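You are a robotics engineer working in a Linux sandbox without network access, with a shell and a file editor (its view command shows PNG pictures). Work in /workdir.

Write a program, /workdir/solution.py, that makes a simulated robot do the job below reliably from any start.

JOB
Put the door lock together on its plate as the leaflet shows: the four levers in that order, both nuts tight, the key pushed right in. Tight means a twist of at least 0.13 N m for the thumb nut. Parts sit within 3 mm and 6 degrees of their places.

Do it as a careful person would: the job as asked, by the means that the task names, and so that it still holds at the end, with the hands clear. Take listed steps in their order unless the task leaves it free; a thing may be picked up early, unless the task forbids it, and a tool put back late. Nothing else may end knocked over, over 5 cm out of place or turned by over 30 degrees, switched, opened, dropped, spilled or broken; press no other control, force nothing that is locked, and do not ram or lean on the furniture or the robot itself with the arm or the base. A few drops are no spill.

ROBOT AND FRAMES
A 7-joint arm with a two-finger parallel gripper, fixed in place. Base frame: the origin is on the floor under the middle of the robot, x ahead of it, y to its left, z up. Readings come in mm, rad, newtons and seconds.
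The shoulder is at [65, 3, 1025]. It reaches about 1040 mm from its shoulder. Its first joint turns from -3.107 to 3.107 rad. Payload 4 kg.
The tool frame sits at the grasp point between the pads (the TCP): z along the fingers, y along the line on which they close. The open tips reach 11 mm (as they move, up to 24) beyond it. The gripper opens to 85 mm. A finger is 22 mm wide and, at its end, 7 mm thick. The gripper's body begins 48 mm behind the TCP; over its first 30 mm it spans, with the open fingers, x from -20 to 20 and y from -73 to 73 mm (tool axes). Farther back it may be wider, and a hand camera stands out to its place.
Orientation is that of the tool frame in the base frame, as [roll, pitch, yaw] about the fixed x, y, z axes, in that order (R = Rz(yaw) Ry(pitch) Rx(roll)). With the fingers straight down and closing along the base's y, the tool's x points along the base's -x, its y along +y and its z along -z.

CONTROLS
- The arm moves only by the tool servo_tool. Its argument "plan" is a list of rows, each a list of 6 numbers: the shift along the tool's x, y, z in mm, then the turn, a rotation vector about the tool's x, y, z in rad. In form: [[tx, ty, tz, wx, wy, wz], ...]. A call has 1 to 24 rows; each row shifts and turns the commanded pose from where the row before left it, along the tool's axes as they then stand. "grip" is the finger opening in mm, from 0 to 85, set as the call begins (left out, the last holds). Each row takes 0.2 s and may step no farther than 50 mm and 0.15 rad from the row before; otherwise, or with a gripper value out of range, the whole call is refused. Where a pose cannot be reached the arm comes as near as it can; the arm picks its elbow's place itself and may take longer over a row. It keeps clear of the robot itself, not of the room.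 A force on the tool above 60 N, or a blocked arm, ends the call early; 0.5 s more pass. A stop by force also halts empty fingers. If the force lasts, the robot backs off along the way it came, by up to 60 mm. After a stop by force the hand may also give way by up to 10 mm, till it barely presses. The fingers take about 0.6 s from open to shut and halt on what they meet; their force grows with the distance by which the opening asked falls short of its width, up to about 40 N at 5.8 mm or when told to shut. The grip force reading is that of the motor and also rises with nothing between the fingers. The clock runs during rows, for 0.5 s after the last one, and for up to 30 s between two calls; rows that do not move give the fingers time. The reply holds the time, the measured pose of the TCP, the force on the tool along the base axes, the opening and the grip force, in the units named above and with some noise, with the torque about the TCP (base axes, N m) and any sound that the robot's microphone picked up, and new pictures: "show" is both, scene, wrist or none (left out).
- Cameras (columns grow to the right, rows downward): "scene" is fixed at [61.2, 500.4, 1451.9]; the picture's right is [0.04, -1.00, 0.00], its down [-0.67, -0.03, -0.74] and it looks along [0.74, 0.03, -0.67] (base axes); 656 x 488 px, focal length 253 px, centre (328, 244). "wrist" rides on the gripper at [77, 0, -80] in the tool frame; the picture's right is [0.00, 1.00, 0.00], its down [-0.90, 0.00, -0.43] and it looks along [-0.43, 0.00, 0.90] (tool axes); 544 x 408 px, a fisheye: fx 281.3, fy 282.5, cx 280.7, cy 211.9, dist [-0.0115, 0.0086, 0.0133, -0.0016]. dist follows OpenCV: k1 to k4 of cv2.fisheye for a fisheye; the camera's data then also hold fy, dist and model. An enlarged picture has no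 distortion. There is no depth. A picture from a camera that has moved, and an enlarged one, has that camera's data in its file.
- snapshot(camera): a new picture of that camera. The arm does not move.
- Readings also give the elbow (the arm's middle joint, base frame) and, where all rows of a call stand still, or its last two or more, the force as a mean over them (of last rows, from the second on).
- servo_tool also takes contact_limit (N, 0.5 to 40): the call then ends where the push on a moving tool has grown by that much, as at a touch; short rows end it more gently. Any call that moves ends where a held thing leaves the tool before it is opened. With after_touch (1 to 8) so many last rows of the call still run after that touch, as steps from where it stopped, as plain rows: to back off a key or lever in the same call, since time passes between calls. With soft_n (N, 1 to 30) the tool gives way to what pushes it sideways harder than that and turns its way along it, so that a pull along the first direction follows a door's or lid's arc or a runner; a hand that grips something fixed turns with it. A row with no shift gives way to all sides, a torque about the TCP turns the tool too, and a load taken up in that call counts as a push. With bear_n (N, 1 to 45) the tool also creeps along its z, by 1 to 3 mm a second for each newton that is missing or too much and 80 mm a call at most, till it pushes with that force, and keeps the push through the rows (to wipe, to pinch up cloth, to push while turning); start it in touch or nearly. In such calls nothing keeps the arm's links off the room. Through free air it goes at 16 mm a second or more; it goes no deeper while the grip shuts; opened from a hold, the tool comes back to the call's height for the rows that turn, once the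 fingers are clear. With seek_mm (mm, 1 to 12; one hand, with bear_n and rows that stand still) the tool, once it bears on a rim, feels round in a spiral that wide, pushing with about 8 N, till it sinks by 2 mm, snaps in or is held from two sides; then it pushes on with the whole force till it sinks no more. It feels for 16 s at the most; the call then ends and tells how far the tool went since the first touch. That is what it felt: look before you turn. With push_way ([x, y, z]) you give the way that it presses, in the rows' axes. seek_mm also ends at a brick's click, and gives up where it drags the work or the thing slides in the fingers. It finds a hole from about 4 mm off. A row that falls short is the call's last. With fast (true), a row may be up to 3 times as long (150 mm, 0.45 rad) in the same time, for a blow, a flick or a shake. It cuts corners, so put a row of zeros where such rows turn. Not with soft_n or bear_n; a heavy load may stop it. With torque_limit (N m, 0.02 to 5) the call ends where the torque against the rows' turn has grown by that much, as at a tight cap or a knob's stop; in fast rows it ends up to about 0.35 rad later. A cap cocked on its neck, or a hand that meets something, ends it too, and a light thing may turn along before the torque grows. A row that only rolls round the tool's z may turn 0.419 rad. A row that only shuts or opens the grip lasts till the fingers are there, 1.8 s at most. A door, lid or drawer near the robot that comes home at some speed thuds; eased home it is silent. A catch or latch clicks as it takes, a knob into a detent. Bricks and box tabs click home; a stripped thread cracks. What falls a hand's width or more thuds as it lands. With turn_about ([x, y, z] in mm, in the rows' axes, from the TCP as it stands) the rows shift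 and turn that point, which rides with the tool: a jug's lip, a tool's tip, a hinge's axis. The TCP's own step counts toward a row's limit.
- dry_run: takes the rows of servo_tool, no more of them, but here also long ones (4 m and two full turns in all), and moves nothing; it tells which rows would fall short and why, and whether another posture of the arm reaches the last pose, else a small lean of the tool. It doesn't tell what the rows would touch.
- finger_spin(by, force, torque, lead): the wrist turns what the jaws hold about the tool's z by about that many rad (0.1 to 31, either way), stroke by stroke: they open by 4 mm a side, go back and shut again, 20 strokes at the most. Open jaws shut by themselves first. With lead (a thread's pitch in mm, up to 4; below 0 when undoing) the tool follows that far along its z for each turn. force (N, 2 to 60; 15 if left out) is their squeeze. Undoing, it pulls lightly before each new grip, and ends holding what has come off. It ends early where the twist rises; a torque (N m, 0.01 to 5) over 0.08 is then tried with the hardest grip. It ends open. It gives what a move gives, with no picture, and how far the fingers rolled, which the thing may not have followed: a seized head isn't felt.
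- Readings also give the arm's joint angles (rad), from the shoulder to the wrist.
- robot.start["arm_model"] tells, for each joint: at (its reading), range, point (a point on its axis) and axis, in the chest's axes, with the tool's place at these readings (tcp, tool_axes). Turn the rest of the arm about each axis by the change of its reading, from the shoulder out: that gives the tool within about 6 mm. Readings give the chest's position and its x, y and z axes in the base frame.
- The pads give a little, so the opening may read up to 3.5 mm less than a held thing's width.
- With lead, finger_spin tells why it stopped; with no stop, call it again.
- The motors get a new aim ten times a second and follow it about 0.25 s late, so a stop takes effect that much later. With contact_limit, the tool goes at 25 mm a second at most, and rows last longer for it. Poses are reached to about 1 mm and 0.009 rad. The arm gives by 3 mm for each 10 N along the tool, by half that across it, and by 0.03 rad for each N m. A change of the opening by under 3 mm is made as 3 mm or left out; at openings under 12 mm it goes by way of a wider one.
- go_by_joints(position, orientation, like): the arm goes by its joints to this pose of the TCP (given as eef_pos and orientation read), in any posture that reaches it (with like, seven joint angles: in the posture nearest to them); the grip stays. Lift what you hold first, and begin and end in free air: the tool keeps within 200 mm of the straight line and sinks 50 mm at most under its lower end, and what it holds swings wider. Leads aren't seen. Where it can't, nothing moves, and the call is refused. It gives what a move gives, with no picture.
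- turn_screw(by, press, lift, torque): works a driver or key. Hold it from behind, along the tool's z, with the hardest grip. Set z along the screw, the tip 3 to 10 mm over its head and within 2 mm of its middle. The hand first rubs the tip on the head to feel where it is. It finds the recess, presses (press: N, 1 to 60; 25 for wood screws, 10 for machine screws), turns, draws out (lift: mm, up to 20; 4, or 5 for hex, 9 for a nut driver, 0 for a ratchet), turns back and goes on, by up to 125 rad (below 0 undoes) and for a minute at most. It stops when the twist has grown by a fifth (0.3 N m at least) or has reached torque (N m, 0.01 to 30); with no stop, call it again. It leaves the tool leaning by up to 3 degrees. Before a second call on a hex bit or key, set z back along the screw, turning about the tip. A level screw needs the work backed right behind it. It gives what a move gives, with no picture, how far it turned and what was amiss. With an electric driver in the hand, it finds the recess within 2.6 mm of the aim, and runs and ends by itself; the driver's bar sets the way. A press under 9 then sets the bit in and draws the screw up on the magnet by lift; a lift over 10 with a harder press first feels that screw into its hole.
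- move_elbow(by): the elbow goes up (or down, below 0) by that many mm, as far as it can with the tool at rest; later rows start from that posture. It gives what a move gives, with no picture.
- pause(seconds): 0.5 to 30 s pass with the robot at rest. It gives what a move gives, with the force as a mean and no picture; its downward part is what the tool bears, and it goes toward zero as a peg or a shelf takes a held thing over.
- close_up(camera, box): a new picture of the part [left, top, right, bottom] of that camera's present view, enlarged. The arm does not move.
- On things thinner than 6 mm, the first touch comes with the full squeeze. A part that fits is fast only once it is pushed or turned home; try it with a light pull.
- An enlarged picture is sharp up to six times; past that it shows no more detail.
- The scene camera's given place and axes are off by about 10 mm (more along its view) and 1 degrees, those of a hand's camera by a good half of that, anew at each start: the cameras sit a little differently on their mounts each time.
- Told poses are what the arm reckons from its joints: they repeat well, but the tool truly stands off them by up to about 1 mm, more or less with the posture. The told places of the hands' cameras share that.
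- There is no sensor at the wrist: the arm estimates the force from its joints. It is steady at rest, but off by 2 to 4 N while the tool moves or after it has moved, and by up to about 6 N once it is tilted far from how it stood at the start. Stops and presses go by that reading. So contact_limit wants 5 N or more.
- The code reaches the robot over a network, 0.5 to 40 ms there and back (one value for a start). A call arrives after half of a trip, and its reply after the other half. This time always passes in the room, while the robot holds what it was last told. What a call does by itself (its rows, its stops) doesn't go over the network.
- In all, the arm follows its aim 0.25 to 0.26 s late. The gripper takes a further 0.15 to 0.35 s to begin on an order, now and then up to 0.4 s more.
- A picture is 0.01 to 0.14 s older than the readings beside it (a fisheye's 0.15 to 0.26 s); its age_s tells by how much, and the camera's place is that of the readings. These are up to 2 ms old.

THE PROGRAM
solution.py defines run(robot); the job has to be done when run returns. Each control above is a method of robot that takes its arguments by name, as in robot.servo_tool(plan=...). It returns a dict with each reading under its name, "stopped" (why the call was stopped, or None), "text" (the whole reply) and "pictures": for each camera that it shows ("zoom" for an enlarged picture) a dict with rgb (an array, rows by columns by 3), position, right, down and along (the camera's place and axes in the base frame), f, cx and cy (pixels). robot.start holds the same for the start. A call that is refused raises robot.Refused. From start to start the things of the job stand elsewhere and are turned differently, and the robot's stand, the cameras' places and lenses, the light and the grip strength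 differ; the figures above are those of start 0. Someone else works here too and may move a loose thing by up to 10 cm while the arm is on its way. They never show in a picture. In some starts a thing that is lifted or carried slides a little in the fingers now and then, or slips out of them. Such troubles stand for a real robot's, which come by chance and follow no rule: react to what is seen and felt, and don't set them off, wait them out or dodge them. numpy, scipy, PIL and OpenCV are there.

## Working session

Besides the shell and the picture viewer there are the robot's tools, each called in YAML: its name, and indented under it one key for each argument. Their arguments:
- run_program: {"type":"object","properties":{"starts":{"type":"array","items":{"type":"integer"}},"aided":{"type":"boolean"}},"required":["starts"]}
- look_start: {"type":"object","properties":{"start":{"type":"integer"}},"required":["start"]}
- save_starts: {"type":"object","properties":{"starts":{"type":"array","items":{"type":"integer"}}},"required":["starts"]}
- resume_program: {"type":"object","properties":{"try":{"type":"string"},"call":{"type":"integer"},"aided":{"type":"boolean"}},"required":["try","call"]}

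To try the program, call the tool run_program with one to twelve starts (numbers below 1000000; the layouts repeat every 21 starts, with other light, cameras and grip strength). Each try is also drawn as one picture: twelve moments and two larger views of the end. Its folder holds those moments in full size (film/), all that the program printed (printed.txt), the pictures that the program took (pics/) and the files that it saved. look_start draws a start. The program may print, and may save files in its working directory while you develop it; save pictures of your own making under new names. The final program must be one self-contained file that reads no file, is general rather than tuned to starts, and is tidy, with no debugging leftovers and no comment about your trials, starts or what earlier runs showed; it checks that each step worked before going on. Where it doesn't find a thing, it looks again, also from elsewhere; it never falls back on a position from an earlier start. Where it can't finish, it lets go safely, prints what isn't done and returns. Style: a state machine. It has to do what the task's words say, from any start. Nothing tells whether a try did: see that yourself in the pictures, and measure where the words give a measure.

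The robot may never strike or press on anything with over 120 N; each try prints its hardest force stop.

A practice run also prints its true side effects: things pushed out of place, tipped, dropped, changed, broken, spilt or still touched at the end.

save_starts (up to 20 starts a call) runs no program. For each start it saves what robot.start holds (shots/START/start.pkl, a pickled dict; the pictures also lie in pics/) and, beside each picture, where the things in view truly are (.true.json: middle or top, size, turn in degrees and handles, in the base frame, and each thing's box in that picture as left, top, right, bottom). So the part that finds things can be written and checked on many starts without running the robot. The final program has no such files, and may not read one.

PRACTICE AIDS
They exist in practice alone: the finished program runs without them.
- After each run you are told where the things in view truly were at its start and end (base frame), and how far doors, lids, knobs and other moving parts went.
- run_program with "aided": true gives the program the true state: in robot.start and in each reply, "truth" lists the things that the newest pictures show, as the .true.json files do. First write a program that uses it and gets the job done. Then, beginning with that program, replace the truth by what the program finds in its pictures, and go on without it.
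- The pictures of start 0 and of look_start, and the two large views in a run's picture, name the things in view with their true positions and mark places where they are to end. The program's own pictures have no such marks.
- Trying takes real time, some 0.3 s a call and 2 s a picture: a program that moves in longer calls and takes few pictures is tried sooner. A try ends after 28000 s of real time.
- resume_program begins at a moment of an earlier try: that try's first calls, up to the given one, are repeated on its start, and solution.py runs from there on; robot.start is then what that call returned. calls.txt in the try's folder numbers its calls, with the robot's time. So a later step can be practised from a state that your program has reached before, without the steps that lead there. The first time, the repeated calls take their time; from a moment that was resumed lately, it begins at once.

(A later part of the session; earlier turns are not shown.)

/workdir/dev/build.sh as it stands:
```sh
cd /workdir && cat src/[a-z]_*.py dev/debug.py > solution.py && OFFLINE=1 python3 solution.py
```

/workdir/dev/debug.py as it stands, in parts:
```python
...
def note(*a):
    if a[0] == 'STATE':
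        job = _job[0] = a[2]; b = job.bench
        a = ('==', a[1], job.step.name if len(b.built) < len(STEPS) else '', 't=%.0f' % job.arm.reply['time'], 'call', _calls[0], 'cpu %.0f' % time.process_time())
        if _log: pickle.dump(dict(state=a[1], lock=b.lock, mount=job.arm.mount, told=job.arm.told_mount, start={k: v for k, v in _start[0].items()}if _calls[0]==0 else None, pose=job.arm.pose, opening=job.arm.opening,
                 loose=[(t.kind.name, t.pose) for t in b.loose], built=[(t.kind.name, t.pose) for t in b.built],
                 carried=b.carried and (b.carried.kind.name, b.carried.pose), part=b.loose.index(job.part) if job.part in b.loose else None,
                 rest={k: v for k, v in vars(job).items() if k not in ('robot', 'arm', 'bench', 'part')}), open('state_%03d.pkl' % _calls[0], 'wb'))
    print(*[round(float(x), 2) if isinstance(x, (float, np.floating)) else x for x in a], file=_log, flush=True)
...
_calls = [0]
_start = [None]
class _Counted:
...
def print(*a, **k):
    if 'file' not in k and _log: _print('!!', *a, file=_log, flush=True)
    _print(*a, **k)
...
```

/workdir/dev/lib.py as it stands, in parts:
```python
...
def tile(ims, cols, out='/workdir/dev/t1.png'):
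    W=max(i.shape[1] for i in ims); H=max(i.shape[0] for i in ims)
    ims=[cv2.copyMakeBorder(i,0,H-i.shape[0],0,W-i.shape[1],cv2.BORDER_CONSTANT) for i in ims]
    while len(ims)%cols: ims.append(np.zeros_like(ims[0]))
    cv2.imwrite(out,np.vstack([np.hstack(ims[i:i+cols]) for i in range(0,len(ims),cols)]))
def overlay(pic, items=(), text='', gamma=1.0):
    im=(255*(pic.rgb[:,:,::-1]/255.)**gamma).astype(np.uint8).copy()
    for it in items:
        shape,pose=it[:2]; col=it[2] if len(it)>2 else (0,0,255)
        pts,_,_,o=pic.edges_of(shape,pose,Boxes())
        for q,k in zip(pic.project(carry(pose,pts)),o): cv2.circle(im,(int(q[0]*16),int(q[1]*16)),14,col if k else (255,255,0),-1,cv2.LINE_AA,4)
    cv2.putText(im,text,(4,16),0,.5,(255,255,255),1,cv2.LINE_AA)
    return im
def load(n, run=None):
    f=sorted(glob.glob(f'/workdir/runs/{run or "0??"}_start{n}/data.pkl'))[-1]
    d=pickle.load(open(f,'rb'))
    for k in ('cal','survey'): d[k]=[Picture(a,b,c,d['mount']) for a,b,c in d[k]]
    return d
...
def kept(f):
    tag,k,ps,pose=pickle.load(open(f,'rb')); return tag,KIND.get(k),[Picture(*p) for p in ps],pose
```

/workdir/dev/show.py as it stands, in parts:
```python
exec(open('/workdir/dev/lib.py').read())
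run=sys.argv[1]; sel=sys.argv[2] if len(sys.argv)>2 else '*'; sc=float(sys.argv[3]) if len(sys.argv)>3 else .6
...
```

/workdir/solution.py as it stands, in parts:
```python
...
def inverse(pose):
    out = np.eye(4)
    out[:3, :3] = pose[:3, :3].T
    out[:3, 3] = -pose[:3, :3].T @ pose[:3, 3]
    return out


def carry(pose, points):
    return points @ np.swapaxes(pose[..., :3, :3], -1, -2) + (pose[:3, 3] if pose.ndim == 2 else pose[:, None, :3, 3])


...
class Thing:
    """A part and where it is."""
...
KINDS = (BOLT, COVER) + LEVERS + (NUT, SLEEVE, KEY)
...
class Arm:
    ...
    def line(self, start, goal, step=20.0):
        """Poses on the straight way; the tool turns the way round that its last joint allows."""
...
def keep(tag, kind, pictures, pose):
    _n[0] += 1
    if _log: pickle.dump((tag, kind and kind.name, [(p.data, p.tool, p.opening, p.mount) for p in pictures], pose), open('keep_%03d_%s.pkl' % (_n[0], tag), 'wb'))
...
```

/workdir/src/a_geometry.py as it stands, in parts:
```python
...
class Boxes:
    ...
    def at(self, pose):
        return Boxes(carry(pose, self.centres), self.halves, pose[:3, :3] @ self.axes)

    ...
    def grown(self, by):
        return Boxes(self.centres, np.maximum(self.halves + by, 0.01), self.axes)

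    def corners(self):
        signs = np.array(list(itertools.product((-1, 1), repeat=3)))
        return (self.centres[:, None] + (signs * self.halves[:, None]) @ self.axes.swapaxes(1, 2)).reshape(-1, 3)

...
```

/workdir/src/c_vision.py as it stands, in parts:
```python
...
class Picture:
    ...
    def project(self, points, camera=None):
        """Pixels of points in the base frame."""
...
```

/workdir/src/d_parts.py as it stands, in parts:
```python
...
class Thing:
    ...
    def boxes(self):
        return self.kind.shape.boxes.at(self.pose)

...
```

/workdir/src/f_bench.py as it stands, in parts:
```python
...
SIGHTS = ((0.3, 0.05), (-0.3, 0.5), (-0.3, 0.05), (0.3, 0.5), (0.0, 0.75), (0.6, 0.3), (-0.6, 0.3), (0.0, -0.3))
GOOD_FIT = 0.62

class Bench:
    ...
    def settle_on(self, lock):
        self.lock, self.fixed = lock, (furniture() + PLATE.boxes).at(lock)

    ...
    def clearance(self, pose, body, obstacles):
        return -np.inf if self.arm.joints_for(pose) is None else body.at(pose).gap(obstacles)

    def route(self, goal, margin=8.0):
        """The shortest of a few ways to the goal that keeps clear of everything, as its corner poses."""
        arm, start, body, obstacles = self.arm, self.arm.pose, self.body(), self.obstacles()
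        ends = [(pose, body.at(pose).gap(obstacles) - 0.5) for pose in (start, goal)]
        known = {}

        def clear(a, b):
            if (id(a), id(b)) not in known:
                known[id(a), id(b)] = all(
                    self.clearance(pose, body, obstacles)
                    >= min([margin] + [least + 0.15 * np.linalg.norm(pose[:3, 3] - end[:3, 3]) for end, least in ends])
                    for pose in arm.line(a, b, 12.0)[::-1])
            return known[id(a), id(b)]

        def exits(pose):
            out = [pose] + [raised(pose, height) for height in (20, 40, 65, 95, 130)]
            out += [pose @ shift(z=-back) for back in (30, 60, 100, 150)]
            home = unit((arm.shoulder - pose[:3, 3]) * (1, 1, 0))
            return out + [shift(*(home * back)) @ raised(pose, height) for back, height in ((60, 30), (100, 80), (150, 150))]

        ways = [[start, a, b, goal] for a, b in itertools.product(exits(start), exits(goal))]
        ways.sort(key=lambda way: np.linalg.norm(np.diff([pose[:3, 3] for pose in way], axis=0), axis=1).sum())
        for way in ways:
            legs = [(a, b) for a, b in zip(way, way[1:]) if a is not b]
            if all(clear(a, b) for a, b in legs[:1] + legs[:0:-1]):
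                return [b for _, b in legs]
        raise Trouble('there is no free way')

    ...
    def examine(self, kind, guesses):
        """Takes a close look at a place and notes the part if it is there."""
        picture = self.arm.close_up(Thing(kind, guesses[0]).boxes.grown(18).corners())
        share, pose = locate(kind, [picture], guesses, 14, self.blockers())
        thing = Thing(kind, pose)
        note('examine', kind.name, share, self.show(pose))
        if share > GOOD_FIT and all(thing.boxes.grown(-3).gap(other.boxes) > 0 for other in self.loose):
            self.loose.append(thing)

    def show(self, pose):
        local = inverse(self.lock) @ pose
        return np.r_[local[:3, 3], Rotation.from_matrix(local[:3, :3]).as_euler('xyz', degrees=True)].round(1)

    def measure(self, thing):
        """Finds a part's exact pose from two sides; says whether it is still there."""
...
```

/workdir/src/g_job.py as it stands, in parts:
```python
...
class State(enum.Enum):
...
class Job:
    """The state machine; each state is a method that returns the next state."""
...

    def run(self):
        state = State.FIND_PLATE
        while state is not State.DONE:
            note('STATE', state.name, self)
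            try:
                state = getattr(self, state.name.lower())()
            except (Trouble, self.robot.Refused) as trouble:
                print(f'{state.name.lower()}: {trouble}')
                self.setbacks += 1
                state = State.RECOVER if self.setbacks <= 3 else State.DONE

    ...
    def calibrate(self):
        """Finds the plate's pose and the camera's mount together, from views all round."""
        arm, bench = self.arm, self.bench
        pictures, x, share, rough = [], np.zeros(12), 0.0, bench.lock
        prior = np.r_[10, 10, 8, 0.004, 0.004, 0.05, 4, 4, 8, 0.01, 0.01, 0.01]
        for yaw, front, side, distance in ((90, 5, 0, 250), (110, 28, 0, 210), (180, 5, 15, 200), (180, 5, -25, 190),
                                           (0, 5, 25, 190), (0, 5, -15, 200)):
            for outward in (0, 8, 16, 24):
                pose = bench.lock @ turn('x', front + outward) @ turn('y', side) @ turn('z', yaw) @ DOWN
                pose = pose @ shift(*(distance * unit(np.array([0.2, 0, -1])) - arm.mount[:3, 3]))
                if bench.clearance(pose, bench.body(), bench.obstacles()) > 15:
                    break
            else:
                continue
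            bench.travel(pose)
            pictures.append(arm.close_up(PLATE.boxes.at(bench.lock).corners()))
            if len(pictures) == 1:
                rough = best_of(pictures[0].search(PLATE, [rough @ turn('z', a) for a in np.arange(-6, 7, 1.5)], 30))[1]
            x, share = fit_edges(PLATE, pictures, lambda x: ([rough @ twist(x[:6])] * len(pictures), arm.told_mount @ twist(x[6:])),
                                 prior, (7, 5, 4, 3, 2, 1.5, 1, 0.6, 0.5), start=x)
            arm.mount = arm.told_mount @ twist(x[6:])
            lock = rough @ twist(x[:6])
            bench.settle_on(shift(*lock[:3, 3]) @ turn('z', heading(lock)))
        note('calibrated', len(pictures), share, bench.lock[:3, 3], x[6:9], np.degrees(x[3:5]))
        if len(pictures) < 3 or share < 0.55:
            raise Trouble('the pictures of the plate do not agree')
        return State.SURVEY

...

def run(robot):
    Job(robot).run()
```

View /workdir/dev/t1.png

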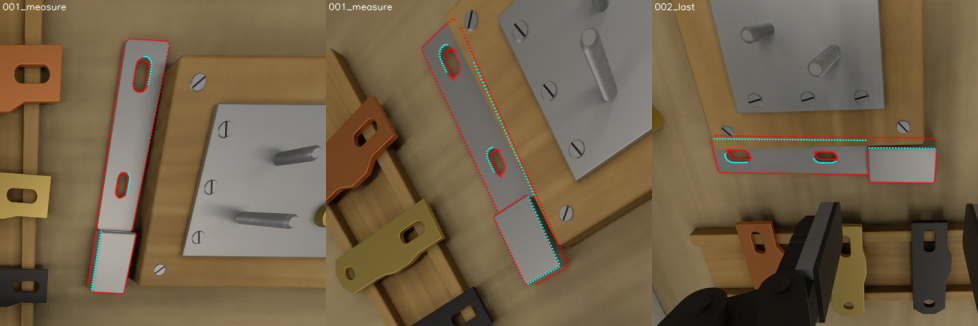

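```bash
cd /workdir && python3 - <<'E'
s=open('src/f_bench.py').read()
s=s.replace('''        def clear(a, b):
            if (id(a), id(b)) not in known:
                known[id(a), id(b)] = all(
                    self.clearance(pose, body, obstacles)
                    >= min([margin] + [least + 0.15 * np.linalg.norm(pose[:3, 3] - end[:3, 3]) for end, least in ends])
                    for pose in arm.line(a, b, 12.0)[::-1])
            return known[id(a), id(b)]
''','''        def clear(a, b, growth):
            if (id(a), id(b)) not in known:
                known[id(a), id(b)] = all(
                    self.clearance(pose, body, obstacles)
                    >= min([margin] + [least + growth * np.linalg.norm(pose[:3, 3] - end[:3, 3]) for end, least in ends])
                    for pose in arm.line(a, b, 12.0)[::-1])
            return known[id(a), id(b)]
''').replace('''        ways = [[start, a, b, goal] for a, b in itertools.product(exits(start), exits(goal))]
        ways.sort(key=lambda way: np.linalg.norm(np.diff([pose[:3, 3] for pose in way], axis=0), axis=1).sum())
        for way in ways:
            legs = [(a, b) for a, b in zip(way, way[1:]) if a is not b]
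            if all(clear(a, b) for a, b in legs[:1] + legs[:0:-1]):
                return [b for _, b in legs]
''','''        ways = [[start, a, b, goal] for a, b in itertools.product(exits(start), exits(goal))]
        ways.sort(key=lambda way: np.linalg.norm(np.diff([pose[:3, 3] for pose in way], axis=0), axis=1).sum())
        for _, a, b, _ in ways:
            if clear(start, a, 0) and clear(b, goal, 0) and clear(a, b, 0.3):
                return [a] * (a is not start) + [b] * (b is not goal) + [goal]
''')
open('src/f_bench.py','w').write(s)
s=open('dev/debug.py').read()
s=s[:s.index('def run(robot):')]+'''RESUME = None
def restore(job, d):
    b = job.bench; K = {k.name: k for k in KINDS}
    job.arm.mount = d['mount']; b.settle_on(d['lock'])
    b.loose = [Thing(K[k], p) for k, p in d['loose']]; b.built = [Thing(K[k], p) for k, p in d['built']]
    b.carried = d['carried'] and Thing(K[d['carried'][0]], d['carried'][1])
    vars(job).update(d['rest']); job.part = None if d['part'] is None else b.loose[d['part']]
def run(robot):
    _start[0] = robot.start
    r = _Counted(robot)
    if RESUME:
        r.start, d = pickle.loads(__import__('base64').b64decode(RESUME))
        _start[0] = r.start
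        job = Job(r); job.arm.note(robot.start); restore(job, d)
        _calls[0] = d['call']
        job.run(State[d['state']])
    else:
        Job(r).run()
'''
s=s.replace("if _log: pickle.dump(dict(state=a[1],","if _log: pickle.dump(dict(state=a[1], call=_calls[0],").replace("'state_%03d.pkl' % _calls[0]","'state_%03d_%s.pkl' % (_calls[0], a[1])")
open('dev/debug.py','w').write(s)
s=open('src/g_job.py').read()
s=s.replace('''    def run(self):
        state = State.FIND_PLATE
''','''    def run(self, state=State.FIND_PLATE):
''')
open('src/g_job.py','w').write(s)
E
cat > dev/resume.py <<'E'
# usage: resume.py run call [STATE]  -> solution.py that goes on from that state
import sys,glob,pickle,base64,os,re
os.system('sh /workdir/dev/build.sh')
run,call=sys.argv[1],int(sys.argv[2])
f=sorted(glob.glob(f'/workdir/runs/{run}/state_{call:03d}_{sys.argv[3] if len(sys.argv)>3 else "*"}.pkl'),key=os.path.getmtime)[0]
d=pickle.load(open(f,'rb'))
n=run.split('start')[1].split('_')[0]
st=pickle.load(open(sorted(glob.glob(f'/workdir/runs/*_start{n}/state_000*.pkl'))[-1],'rb'))['start']
st={k:v for k,v in st.items() if k!='truth'}; w=dict(st['pictures']['wrist']); w['rgb']=w['rgb']*0; st['pictures']={'wrist':w}
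import zlib
s=open('/workdir/solution.py').read().replace('RESUME = None','RESUME = %r'%base64.b64encode(zlib.compress(pickle.dumps((st,d))))).replace("pickle.loads(__import__('base64').b64decode(RESUME))","pickle.loads(__import__('zlib').decompress(__import__('base64').b64decode(RESUME)))")
open('/workdir/solution.py','w').write(s); print(f)
E
sh dev/build.sh
```

```text
(no output)
```

run_program:
  starts: [3]
  aided: true

```text
start 3: the program ran to its end; ended at 287 s after 217 calls; force stops 0; side effects: none; picture: runs/015_start3/film.png
truly, at the start (base frame, mm): lock bolt middle [501.0, 491.0, 746.0], turned -137.0 degrees; brass lever middle [441.0, 543.0, 749.0], turned -48.0 degrees; blued lever middle [384.0, 432.0, 748.0], turned -42.0 degrees; copper lever middle [478.0, 575.0, 749.0], turned -45.0 degrees; black lever middle [405.0, 505.0, 749.0], turned -45.0 degrees; spacer sleeve middle [583.0, 538.0, 751.0], turned -170.0 degrees; lock cover middle [732.0, 315.0, 752.0], turned 14.0 degrees; door key middle [698.0, 168.0, 775.0], turned -45.0 degrees; thumb nut middle [544.0, 253.0, 748.0], turned 59.0 degrees; thumb nut middle [608.0, 266.0, 748.0], turned -93.0 degrees; leaflet middle [708.0, 553.0, 995.0], turned -45.0 degrees
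truly, at the end (base frame, mm): lock bolt middle [592.0, 416.0, 769.0], turned -44.0 degrees; brass lever middle [576.0, 430.0, 768.0], turned -45.0 degrees; blued lever middle [575.0, 429.0, 771.0], turned -45.0 degrees; copper lever middle [576.0, 429.0, 774.0], turned -45.0 degrees; black lever middle [577.0, 430.0, 777.0], turned -45.0 degrees; spacer sleeve middle [665.0, 467.0, 751.0], turned 91.0 degrees; spacer sleeve middle [583.0, 538.0, 751.0], turned -170.0 degrees; lock cover middle [732.0, 315.0, 752.0], turned 14.0 degrees; door key middle [698.0, 168.0, 775.0], turned -45.0 degrees; thumb nut middle [544.0, 253.0, 748.0], turned 59.0 degrees; thumb nut middle [608.0, 266.0, 748.0], turned -93.0 degrees; leaflet middle [708.0, 553.0, 995.0], turned -45.0 degrees; teal drawer middle [882.0, 186.0, 784.0], turned -45.0 degrees; green drawer middle [804.0, 108.0, 784.0], turned -45.0 degrees
locate: the sleeve is not to be seen
```

```bash
cd /workdir && tail -n +24 runs/015_start3/log.txt | cut -c1-220
```

```text
last look 0.81 [-0.22 -0.75 -0.05  0.   -0.    0.  ]
at grasp [ 0.31  0.1   0.11 -0.   -0.   -0.01] [0.5, 1.8, 1.7]
gripped 36.1 26.4 [0.4, 1.1, 1.7]
== ALIGN bolt t=85 call 69 cpu 8
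held 0.75 [-0.05 -2.41 -0.36 -0.33  0.66 -0.37]
plate 0.8 [ 0.01  0.16  0.22 -0.    0.01  0.04]
held 0.79 [-0.19 -0.06 -0.34  0.08  0.23 -0.27]
plate 0.87 [-0.01  0.29  0.17 -0.    0.01  0.04]
== INSERT bolt t=94 call 77 cpu 8
inserted False 0.5 [-0.34  0.77  0.12  0.01 -0.   -0.01] [-1.1, -0.3, 0.4]
held 0.66 [-0.27 -0.25 -0.37  0.45 -0.42  0.39]
misfit 1.37 0.3
== RELEASE bolt t=102 call 84 cpu 9
== CHECK bolt t=107 call 86 cpu 9
check bolt 0.73 1.71 0.79 [-33.4  12.2   0.7  -0.2   0.9   1. ]
== LOCATE brass lever t=108 call 88 cpu 9
measure brass lever 0.84 [-208.9   -2.5  -15.2   -0.3    0.2   -3.3] [(0.3, 0.05), (-0.3, 0.5)]
== PICK brass lever t=116 call 94 cpu 9
grasp 1.91 [ 34.   -1.   21.8 180.    0.    0. ] 23 31
last look 1.0 [-0.81  0.08 -0.08  0.   -0.    0.  ]
at grasp [-0.04 -0.19  0.19 -0.    0.    0.  ] [1.9, -0.5, 0.5]
gripped 22.8 27.0 [1.8, -0.7, 0.4]
== ALIGN brass lever t=131 call 104 cpu 9
held 0.91 [-0.01 -0.43 -0.21  0.41 -0.61 -0.51]
plate 0.92 [-0.07 -0.02  0.16  0.   -0.    0.02]
== INSERT brass lever t=136 call 108 cpu 9
inserted False 4.5 [-0.75  0.02 -0.74 -0.    0.    0.01] [-0.8, 1.8, -0.2]
held 0.88 [ 0.09  0.42 -0.1   0.17  0.19 -0.14]
misfit 0.92 0.63
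== RELEASE brass lever t=144 call 115 cpu 9
== CHECK brass lever t=148 call 117 cpu 9
check brass lever 0.89 0.89 -0.17 [-34.5  11.7   4.    0.1   0.    0.1]
== LOCATE blued lever t=150 call 119 cpu 9
measure blued lever 0.95 [-170.4 -122.9  -11.3   -0.1   10.3    3.2] [(0.3, 0.05), (-0.3, 0.5)]
== PICK blued lever t=160 call 125 cpu 10
grasp 1.63 [ 31.3  -2.5  23.1 180.   10.  180. ] 26 38
last look 0.98 [-0.36  0.4   0.01  0.    0.   -0.  ]
at grasp [-0.47 -0.41  0.19 -0.   -0.01 -0.  ] [-1.7, -0.4, 1.1]
gripped 26.0 26.2 [-1.7, -0.7, 1.0]
== ALIGN blued lever t=180 call 138 cpu 10
held 0.97 [ 0.5  -1.02 -0.28 -0.01 -0.2  -0.15]
plate 0.79 [ 0.33  0.02  0.09  0.    0.   -0.02]
== INSERT blued lever t=188 call 143 cpu 10
inserted False 3.1 [-0.27  0.05 -0.36 -0.   -0.    0.  ] [1.3, 0.3, -0.5]
held 0.91 [-0.07  0.2  -0.08  0.21 -0.42 -0.08]
misfit 0.48 0.92
== RELEASE blued lever t=193 call 148 cpu 10
== CHECK blued lever t=197 call 150 cpu 10
check blued lever 0.81 0.5 0.23 [-33.9  12.5   6.9   0.   -0.4   0.4]
== LOCATE copper lever t=199 call 152 cpu 10
measure copper lever 0.88 [-206.5   46.1  -15.3    0.2    0.2    0.5] [(0.3, 0.05), (-0.3, 0.5)]
== PICK copper lever t=206 call 158 cpu 10
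grasp 2.96 [ 36.7  -2.   23.2 180.   10.    0. ] 25 33
last look 0.97 [-0.72 -0.03 -0.1   0.   -0.   -0.  ]
at grasp [ 0.06  0.04 -0.24 -0.    0.   -0.  ] [0.3, 0.9, -0.3]
gripped 24.8 26.3 [0.3, 1.2, 0.1]
== ALIGN copper lever t=227 call 171 cpu 11
held 0.92 [-0.22 -0.87  0.13  0.51 -0.27 -0.43]
plate 0.98 [ 0.1  -0.07  0.21 -0.   -0.   -0.01]
== INSERT copper lever t=233 call 176 cpu 11
inserted False 3.1 [-0.34  0.47 -0.73 -0.   -0.    0.  ] [-0.9, 2.0, 0.0]
held 0.87 [-0.06  0.19 -0.04 -0.25  0.12 -0.12]
misfit 0.6 0.98
== RELEASE copper lever t=240 call 183 cpu 11
== CHECK copper lever t=245 call 185 cpu 11
check copper lever 0.89 0.42 0.04 [-33.6  12.5  10.    0.   -0.2  -0.3]
== LOCATE black lever t=246 call 187 cpu 11
measure black lever 0.92 [-207.5  -56.   -15.1   -0.8   -0.    -0. ] [(0.3, 0.05), (-0.3, 0.5)]
== PICK black lever t=255 call 193 cpu 11
grasp 1.65 [ 34.   -1.5  21.7 180.    0.    0. ] 24 32
last look 0.93 [-0.63  0.21 -0.05  0.   -0.    0.  ]
at grasp [ 0.2   0.09 -0.    0.    0.    0.  ] [0.2, 0.9, 1.2]
gripped 23.9 26.7 [0.8, 1.5, 0.7]
== ALIGN black lever t=267 call 201 cpu 11
held 0.91 [-0.17 -1.12 -0.37  0.38  0.08 -0.07]
plate 0.92 [ 0.05  0.07  0.08  0.   -0.    0.02]
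== INSERT black lever t=274 call 206 cpu 11
inserted False 3.1 [-0.16 -0.69  0.18  0.    0.    0.  ] [-1.4, 2.8, 0.1]
held 0.89 [-0.21 -0.13  0.32  0.24  0.24 -0.03]
misfit 0.73 0.06
== RELEASE black lever t=281 call 213 cpu 12
== CHECK black lever t=285 call 215 cpu 12
check black lever 0.92 0.73 0.05 [-33.8  13.2  12.8   0.1  -0.3   0.1]
== LOCATE left sleeve t=287 call 217 cpu 12
!! locate: the sleeve is not to be seen
== RECOVER left sleeve t=287 call 217 cpu 12
```

```bash
cd /workdir && python3 - <<'E'
s=open('src/f_bench.py').read()
s=s.replace("""        note('examine', kind.name, share, self.show(pose))
""","""        note('examine', kind.name, share, self.show(pose))
        keep('examine', kind, [picture], pose)
""").replace("GOOD_FIT = 0.62","GOOD_FIT = 0.5")
open('src/f_bench.py','w').write(s)
E
sh dev/build.sh; cat >> solution.py <<'E'
def _all(self):
    b=self.bench
    pickle.dump(self.robot.start['truth'],open('truth.pkl','wb'))
    for t in sorted(b.loose,key=lambda t:carry(inverse(b.lock),t.middle)[0]):
        try: b.measure(t)
        except Trouble as e: print(t.kind.name,e)
    return State.FINISH
Job.locate=_all
E
```

```text
(no output)
```

run_program:
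  starts: [4,12,13,17,18]
  aided: true

```text
start 4: the program ran to its end; ended at 199 s after 137 calls; force stops 0; side effects: none; picture: runs/016_start4/film.png
truly, at the start (base frame, mm): lock bolt middle [465.0, 287.0, 746.0], turned -108.0 degrees; brass lever middle [386.0, 560.0, 749.0], turned -49.0 degrees; blued lever middle [331.0, 439.0, 747.0], turned -51.0 degrees; copper lever middle [429.0, 617.0, 750.0], turned -53.0 degrees; black lever middle [365.0, 485.0, 748.0], turned -38.0 degrees; spacer sleeve middle [365.0, 290.0, 751.0], turned 30.0 degrees; spacer sleeve middle [543.0, 507.0, 751.0], turned -108.0 degrees; lock cover middle [649.0, 319.0, 752.0], turned 46.0 degrees; door key middle [628.0, 168.0, 775.0], turned -45.0 degrees; thumb nut middle [529.0, 173.0, 748.0], turned 141.0 degrees; thumb nut middle [529.0, 108.0, 748.0], turned -108.0 degrees; green drawer middle [733.0, 108.0, 784.0], turned -45.0 degrees; teal drawer middle [811.0, 186.0, 784.0], turned -45.0 degrees; leaflet middle [638.0, 553.0, 995.0], turned -45.0 degrees
truly, at the end (base frame, mm): lock bolt middle [465.0, 287.0, 746.0], turned -108.0 degrees; brass lever middle [386.0, 560.0, 749.0], turned -49.0 degrees; blued lever middle [331.0, 439.0, 747.0], turned -51.0 degrees; copper lever middle [429.0, 617.0, 750.0], turned -53.0 degrees; black lever middle [365.0, 485.0, 748.0], turned -38.0 degrees; spacer sleeve middle [365.0, 290.0, 751.0], turned 30.0 degrees; spacer sleeve middle [543.0, 507.0, 751.0], turned -108.0 degrees; lock cover middle [649.0, 319.0, 752.0], turned 46.0 degrees; door key middle [628.0, 168.0, 775.0], turned -45.0 degrees; thumb nut middle [529.0, 173.0, 748.0], turned 141.0 degrees; thumb nut middle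 [529.0, 108.0, 748.0], turned -108.0 degrees

start 12: the program ran to its end; ended at 158 s after 116 calls; force stops 0; side effects: none; picture: runs/016_start12/film.png
truly, at the start (base frame, mm): lock bolt middle [274.0, 416.0, 746.0], turned -31.0 degrees; brass lever middle [376.0, 545.0, 749.0], turned -41.0 degrees; blued lever middle [294.0, 462.0, 749.0], turned -48.0 degrees; copper lever middle [442.0, 611.0, 748.0], turned -51.0 degrees; black lever middle [329.0, 506.0, 749.0], turned -47.0 degrees; spacer sleeve middle [790.0, 282.0, 751.0], turned -172.0 degrees; spacer sleeve middle [482.0, 327.0, 751.0], turned -52.0 degrees; lock cover middle [630.0, 309.0, 752.0], turned 48.0 degrees; door key middle [628.0, 168.0, 775.0], turned -45.0 degrees; thumb nut middle [484.0, 238.0, 748.0], turned -180.0 degrees; thumb nut middle [519.0, 188.0, 748.0], turned -126.0 degrees; leaflet middle [633.0, 559.0, 995.0], turned -45.0 degrees; knurled nut middle [78.0, 552.0, 749.0], turned 135.0 degrees; knurled nut middle [117.0, 590.0, 749.0], turned 135.0 degrees; brass cap middle [159.0, 633.0, 746.0], turned 135.0 degrees
truly, at the end (base frame, mm): lock bolt middle [274.0, 416.0, 746.0], turned -31.0 degrees; brass lever middle [376.0, 545.0, 749.0], turned -41.0 degrees; blued lever middle [294.0, 462.0, 749.0], turned -48.0 degrees; copper lever middle [442.0, 611.0, 748.0], turned -51.0 degrees; black lever middle [329.0, 506.0, 749.0], turned -47.0 degrees; spacer sleeve middle [790.0, 282.0, 751.0], turned -172.0 degrees; spacer sleeve middle [482.0, 327.0, 751.0], turned -52.0 degrees; lock cover middle [630.0, 309.0, 752.0], turned 48.0 degrees; door key middle [628.0, 168.0, 775.0], turned -45.0 degrees; thumb nut middle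 [484.0, 238.0, 748.0], turned -180.0 degrees; thumb nut middle [519.0, 188.0, 748.0], turned -126.0 degrees

start 13: the program ran to its end; ended at 116 s after 83 calls; force stops 0; side effects: none; picture: runs/016_start13/film.png
truly, at the start (base frame, mm): lock bolt middle [248.0, 332.0, 746.0], turned 122.0 degrees; brass lever middle [344.0, 520.0, 749.0], turned -48.0 degrees; blued lever middle [287.0, 394.0, 747.0], turned -40.0 degrees; copper lever middle [435.0, 552.0, 747.0], turned -38.0 degrees; black lever middle [294.0, 466.0, 749.0], turned -45.0 degrees; spacer sleeve middle [535.0, 174.0, 751.0], turned -46.0 degrees; spacer sleeve middle [378.0, 358.0, 751.0], turned 89.0 degrees; lock cover middle [630.0, 277.0, 752.0], turned 10.0 degrees; door key middle [592.0, 133.0, 775.0], turned -45.0 degrees; thumb nut middle [460.0, 243.0, 748.0], turned 9.0 degrees; thumb nut middle [452.0, 135.0, 748.0], turned 173.0 degrees; green drawer middle [698.0, 73.0, 784.0], turned -45.0 degrees; teal drawer middle [776.0, 151.0, 784.0], turned -45.0 degrees
truly, at the end (base frame, mm): lock bolt middle [248.0, 332.0, 746.0], turned 122.0 degrees; brass lever middle [344.0, 520.0, 749.0], turned -48.0 degrees; blued lever middle [287.0, 394.0, 747.0], turned -40.0 degrees; copper lever middle [435.0, 552.0, 747.0], turned -38.0 degrees; black lever middle [294.0, 466.0, 749.0], turned -45.0 degrees; spacer sleeve middle [535.0, 174.0, 751.0], turned -46.0 degrees; spacer sleeve middle [378.0, 358.0, 751.0], turned 89.0 degrees; lock cover middle [630.0, 277.0, 752.0], turned 10.0 degrees; door key middle [592.0, 133.0, 775.0], turned -45.0 degrees; thumb nut middle [460.0, 243.0, 748.0], turned 9.0 degrees; thumb nut middle [452.0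, 135.0, 748.0], turned 173.0 degrees; knurled nut middle [81.0, 555.0, 749.0], turned 135.0 degrees; brass cap middle [124.0, 598.0, 746.0], turned 135.0 degrees; knurled nut middle [42.0, 516.0, 749.0], turned 135.0 degrees; leaflet middle [602.0, 517.0, 995.0], turned -45.0 degrees; name plate middle [175.0, 660.0, 750.0], turned -45.0 degrees
bolt there is no free way
nut there is no free way
nut there is no free way
cover there is no free way
sleeve there is no free way
key there is no free way
finish: there is no free way

start 17: the program ran to its end; ended at 242 s after 141 calls; force stops 0; side effects: none; picture: runs/016_start17/film.png
truly, at the start (base frame, mm): lock bolt middle [337.0, 319.0, 753.0], turned 155.0 degrees; brass lever middle [354.0, 522.0, 749.0], turned -42.0 degrees; blued lever middle [240.0, 403.0, 747.0], turned -37.0 degrees; copper lever middle [380.0, 571.0, 749.0], turned -45.0 degrees; black lever middle [309.0, 473.0, 749.0], turned -44.0 degrees; spacer sleeve middle [319.0, 259.0, 751.0], turned -146.0 degrees; spacer sleeve middle [534.0, 274.0, 751.0], turned -137.0 degrees; lock cover middle [680.0, 264.0, 752.0], turned -55.0 degrees; door key middle [592.0, 133.0, 775.0], turned -45.0 degrees; thumb nut middle [398.0, 185.0, 748.0], turned -92.0 degrees; thumb nut middle [465.0, 177.0, 748.0], turned -48.0 degrees; leaflet middle [602.0, 517.0, 995.0], turned -45.0 degrees
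truly, at the end (base frame, mm): lock bolt middle [337.0, 319.0, 753.0], turned 155.0 degrees; brass lever middle [354.0, 522.0, 749.0], turned -42.0 degrees; blued lever middle [240.0, 403.0, 747.0], turned -37.0 degrees; copper lever middle [380.0, 571.0, 749.0], turned -45.0 degrees; black lever middle [309.0, 473.0, 749.0], turned -44.0 degrees; spacer sleeve middle [319.0, 259.0, 751.0], turned -146.0 degrees; spacer sleeve middle [534.0, 274.0, 751.0], turned -137.0 degrees; lock cover middle [680.0, 264.0, 752.0], turned -55.0 degrees; door key middle [592.0, 133.0, 775.0], turned -45.0 degrees; thumb nut middle [398.0, 185.0, 748.0], turned -92.0 degrees; thumb nut middle [465.0, 177.0, 748.0], turned -48.0 degrees; leaflet middle [602.0, 517.0, 995.0], turned -45.0 degrees

start 18: the program ran to its end; ended at 189 s after 122 calls; force stops 0; side effects: none; picture: runs/016_start18/film.png
truly, at the start (base frame, mm): lock bolt middle [215.0, 377.0, 746.0], turned 114.0 degrees; brass lever middle [342.0, 512.0, 749.0], turned -45.0 degrees; blued lever middle [256.0, 426.0, 749.0], turned -45.0 degrees; copper lever middle [405.0, 570.0, 748.0], turned -50.0 degrees; black lever middle [298.0, 465.0, 749.0], turned -51.0 degrees; spacer sleeve middle [496.0, 249.0, 751.0], turned -99.0 degrees; spacer sleeve middle [500.0, 177.0, 751.0], turned 96.0 degrees; lock cover middle [688.0, 216.0, 752.0], turned 52.0 degrees; door key middle [592.0, 133.0, 775.0], turned -45.0 degrees; thumb nut middle [437.0, 206.0, 748.0], turned 23.0 degrees; thumb nut middle [504.0, 108.0, 748.0], turned 124.0 degrees; green drawer middle [698.0, 73.0, 784.0], turned -45.0 degrees; blue drawer middle [797.0, -26.0, 784.0], turned -45.0 degrees; teal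 drawer middle [776.0, 151.0, 784.0], turned -45.0 degrees
truly, at the end (base frame, mm): lock bolt middle [215.0, 377.0, 746.0], turned 114.0 degrees; brass lever middle [342.0, 512.0, 749.0], turned -45.0 degrees; blued lever middle [256.0, 426.0, 749.0], turned -45.0 degrees; copper lever middle [405.0, 570.0, 748.0], turned -50.0 degrees; black lever middle [298.0, 465.0, 749.0], turned -51.0 degrees; spacer sleeve middle [496.0, 249.0, 751.0], turned -99.0 degrees; spacer sleeve middle [500.0, 177.0, 751.0], turned 96.0 degrees; lock cover middle [688.0, 216.0, 752.0], turned 52.0 degrees; door key middle [592.0, 133.0, 775.0], turned -45.0 degrees; thumb nut middle [437.0, 206.0, 748.0], turned 23.0 degrees; thumb nut middle [504.0, 108.0, 748.0], turned 124.0 degrees; leaflet middle [599.0, 519.0, 995.0], turned -45.0 degrees
```

```bash
cd /workdir && for n in 4 12 13 17 18; do echo; grep -h "calibrated\|^measure\|!!" runs/016_start$n/log.txt | sed 's/\[(0.3, 0.05), (-0.3, 0.5)\]//; s/measure //; s/  */ /g' | cut -c1-120; grep -h "^examine" runs/016_start$n/log.txt | sed 's/examine //; s/ \[.*//' | tr '\n' ','; done
```

```text
calibrated 5 0.92 [501.5 416.36 763.46] [-4.09 0.58 8.07] [0.02 0.08]
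copper lever 0.96 [-220.5 94.5 -17.5 -28.6 -4.2 -7.7] 
brass lever 0.91 [-210.8 21.6 -15. -0.2 -0. -4.1] 
black lever 0.94 [-172.1 -50.8 -11.3 0.2 10.3 7.4] 
blued lever 0.92 [-163.7 -100.5 -13.2 -1.5 8.5 -6. ] 
sleeve 0.79 [-34.2 92.4 -23.3 0.2 0.2 -38.9] 
sleeve 0.6 [ -7.1 -186.7 -22.2 0.3 -0.4 0.1] 
bolt 0.75 [ 44.9 -75.7 -23.8 2.2 0.3 -63.4] 
cover 0.99 [173.7 34.7 -23.2 -0. 0.1 91.3] 
nut 0.93 [ 192.2 -153.5 -23.1 0.3 -0.1 0.1] 
nut 0.95 [ 238. -199.6 -23.1 0.3 -0.5 -0.3] 
key 0.58 [265.1 -84.9 -19.4 0.1 0.2 -0.2] 
key 0.8,bolt 0.71,cover 0.98,nut 0.89,nut 0.91,black lever 0.56,brass lever 0.76,blued lever 0.49,sleeve 0.41,sleeve 0.53,blued lever 0.6,sleeve 0.54,sleeve 0.65,copper lever 0.33,copper lever 0.9,
calibrated 5 0.98 [501.66 418.01 763.48] [-3.24 0.7 3.33] [ 0. -0.05]
black lever 0.89 [-212.2 -57.4 -14.8 -1.2 -0.1 -1.8] 
brass lever 0.87 [-207.1 -0.1 -15. -0.4 0.3 3.7] 
blued lever 0.77 [-206.1 -111. -15.1 -0.5 -0.4 -3.2] 
copper lever 0.96 [-206.1 98.7 -18.5 -23. -2.7 -6.1] 
bolt 0.74 [-206.7 -174. -23.1 -1.2 0.4 14.6] 
nut 0.93 [ 114.1 -139.2 -23.2 0.1 -0.4 16. ] 
cover 1.0 [167. 14.2 -23. -0. 0.2 92.6] 
nut 0.92 [ 173.9 -150.3 -23.1 0.3 -0.5 -0.4] 
key 0.67 [265.4 -85.9 -19.8 -0.9 -0.4 -0.8] 
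key 0.66,cover 0.97,bolt 0.53,nut 0.3,sleeve 0.34,nut 0.89,nut 0.92,brass lever 0.44,sleeve 0.47,sleeve 0.49,copper lever 0.54,black lever 0.76,sleeve 0.33,sleeve 0.72,blued lever 0.79,brass lever 0.85,sleeve 0.6,
calibrated 5 0.88 [467.97 382.9 763.17] [-3.35 -1.23 -3.13] [ 0.05 -0.12]
black lever 0.91 [-209.7 -57.8 -15.6 -0.7 0. -0. ] 
sleeve 0.44 [-153.6 22.5 -11.2 -178.4 81.2 88.7] 
copper lever 0.91 [-169.9 97.8 -19. -26.2 -0.2 6.6] 
blued lever 0.89 [-165.2 -116.7 -13.8 0.5 8.6 5.5] 
!! bolt there is no free way
!! nut there is no free way
!! nut there is no free way
!! cover there is no free way
!! sleeve there is no free way
!! key there is no free way
!! finish: there is no free way
key 0.48,key 0.57,cover 0.71,bolt 0.64,nut 0.86,nut 0.79,sleeve 0.61,sleeve 0.49,sleeve 0.54,blued lever 0.53,brass lever 0.79,black lever 0.8,brass lever 0.88,copper lever 0.82,brass lever 0.81,
calibrated 5 0.94 [466.71 380.96 763.17] [ 2.22 -1.83 8.64] [ 0.04 -0.06]
copper lever 0.9 [-222.5 74.6 -15.1 -0.2 0.1 0.5] 
brass lever 0.87 [-206.3 19. -15.1 -0. -0. 3.3] 
black lever 0.94 [-203.4 -45.5 -15. -0.6 -0.1 1.4] 
blued lever 0.96 [-203. -145.6 -17.4 24.1 -1.6 7.9] 
bolt 0.78 [ -2.4 -119.6 -10.9 3. 6.4 -160. ] 
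sleeve 0.65 [ -16.9 -190.7 -22.8 -0.3 -0.6 18.3] 
nut 0.94 [ 90.7 -188. -22.9 0.3 -0.5 -0.2] 
sleeve 0.76 [124.4 -29. -22.9 0. -0.3 -14. ] 
nut 0.92 [ 143.3 -145.9 -23. 0.5 -0.3 -0. ] 
cover 0.97 [234.4 66.8 -23.4 0.1 -0.1 -9.8] 
key 0.64 [265.4 -86.1 -19.5 -0.7 -0.7 -0.8] 
key 0.76,bolt 0.54,cover 0.93,nut 0.87,brass lever 0.71,copper lever 0.78,nut 0.84,sleeve 0.41,sleeve 0.65,black lever 0.74,sleeve 0.53,blued lever 0.48,blued lever 0.8,
calibrated 5 0.84 [466.34 380.26 763.55] [ 0.07 0.6 10.81] [ 0.01 -0.06]
brass lever 0.93 [-208. 4.1 -15.4 0.1 0.2 0.1] 
black lever 0.93 [-204.9 -57.4 -15.8 -1.1 -0. -6.2] 
blued lever 0.91 [-207.6 -115.6 -15.5 -0.7 -0. 0. ] 
copper lever 0.92 [-204.1 92.3 -17.9 -35.5 -0.3 -5.5] 
bolt 0.74 [-129.1 -198.8 -23.6 -1.3 0.1 159.1] 
nut 0.94 [ 103.7 -145.6 -23. 0.2 -0.5 -0. ] 
sleeve 0.58 [115. -72.9 -22.9 -0.4 -0.3 0.3] 
sleeve 0.59 [ 169.2 -120.7 -22.9 -0.3 -0.6 0.1] 
nut 0.95 [ 219.9 -166.4 -23.3 0.3 -0.4 0.1] 
key 0.51 [264.9 -83.8 -19.8 0.2 0.3 -0.4] 
key 0.76,nut 0.85,cover 0.4,nut 0.88,bolt 0.68,brass lever 0.73,sleeve 0.64,sleeve 0.64,black lever 0.62,cover 0.33,cover 0.24,blued lever 0.8,copper lever 0.39,copper lever 0.51,
```

```bash
cd /workdir && cat > dev/show2.py <<'E'
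exec(open('/workdir/dev/lib.py').read())
runs,tagsel,kinds,sc=sys.argv[1],sys.argv[2],sys.argv[3].split(','),float(sys.argv[4]); mx=int(sys.argv[5]) if len(sys.argv)>5 else 99
ims=[]
for kn in kinds:
  c=0
  for f in sorted(glob.glob(f'/workdir/runs/{runs}/keep_*{tagsel}*.pkl')):
    tag,k,ps,pose=kept(f)
    if k is None or kn not in k.name or c>=mx: continue
    for p in ps:
        c+=1
        px=p.project(k.shape.boxes.at(pose).grown(4).corners()); m=(px.min(0)+px.max(0))/2; h=np.ptp(px,axis=0).max()/2
        im=overlay(p,[(k.shape,pose)],'',.75); n=int(544*sc)
        A=np.array([[n/2/h,0,-(m[0]-h)*n/2/h],[0,n/2/h,-(m[1]-h)*n/2/h]]); im=cv2.warpAffine(im,A,(n,n))
        cv2.putText(im,f.split('start')[1].replace('/keep','')[:-4],(4,14),0,.45,(255,255,255),1,cv2.LINE_AA); ims.append(im)
tile(ims,min(len(ims),int(1960/(544*sc))))
E
python3 dev/show2.py '016_*' measure sleeve,bolt,key .6 6
```

```text
(no output)
```

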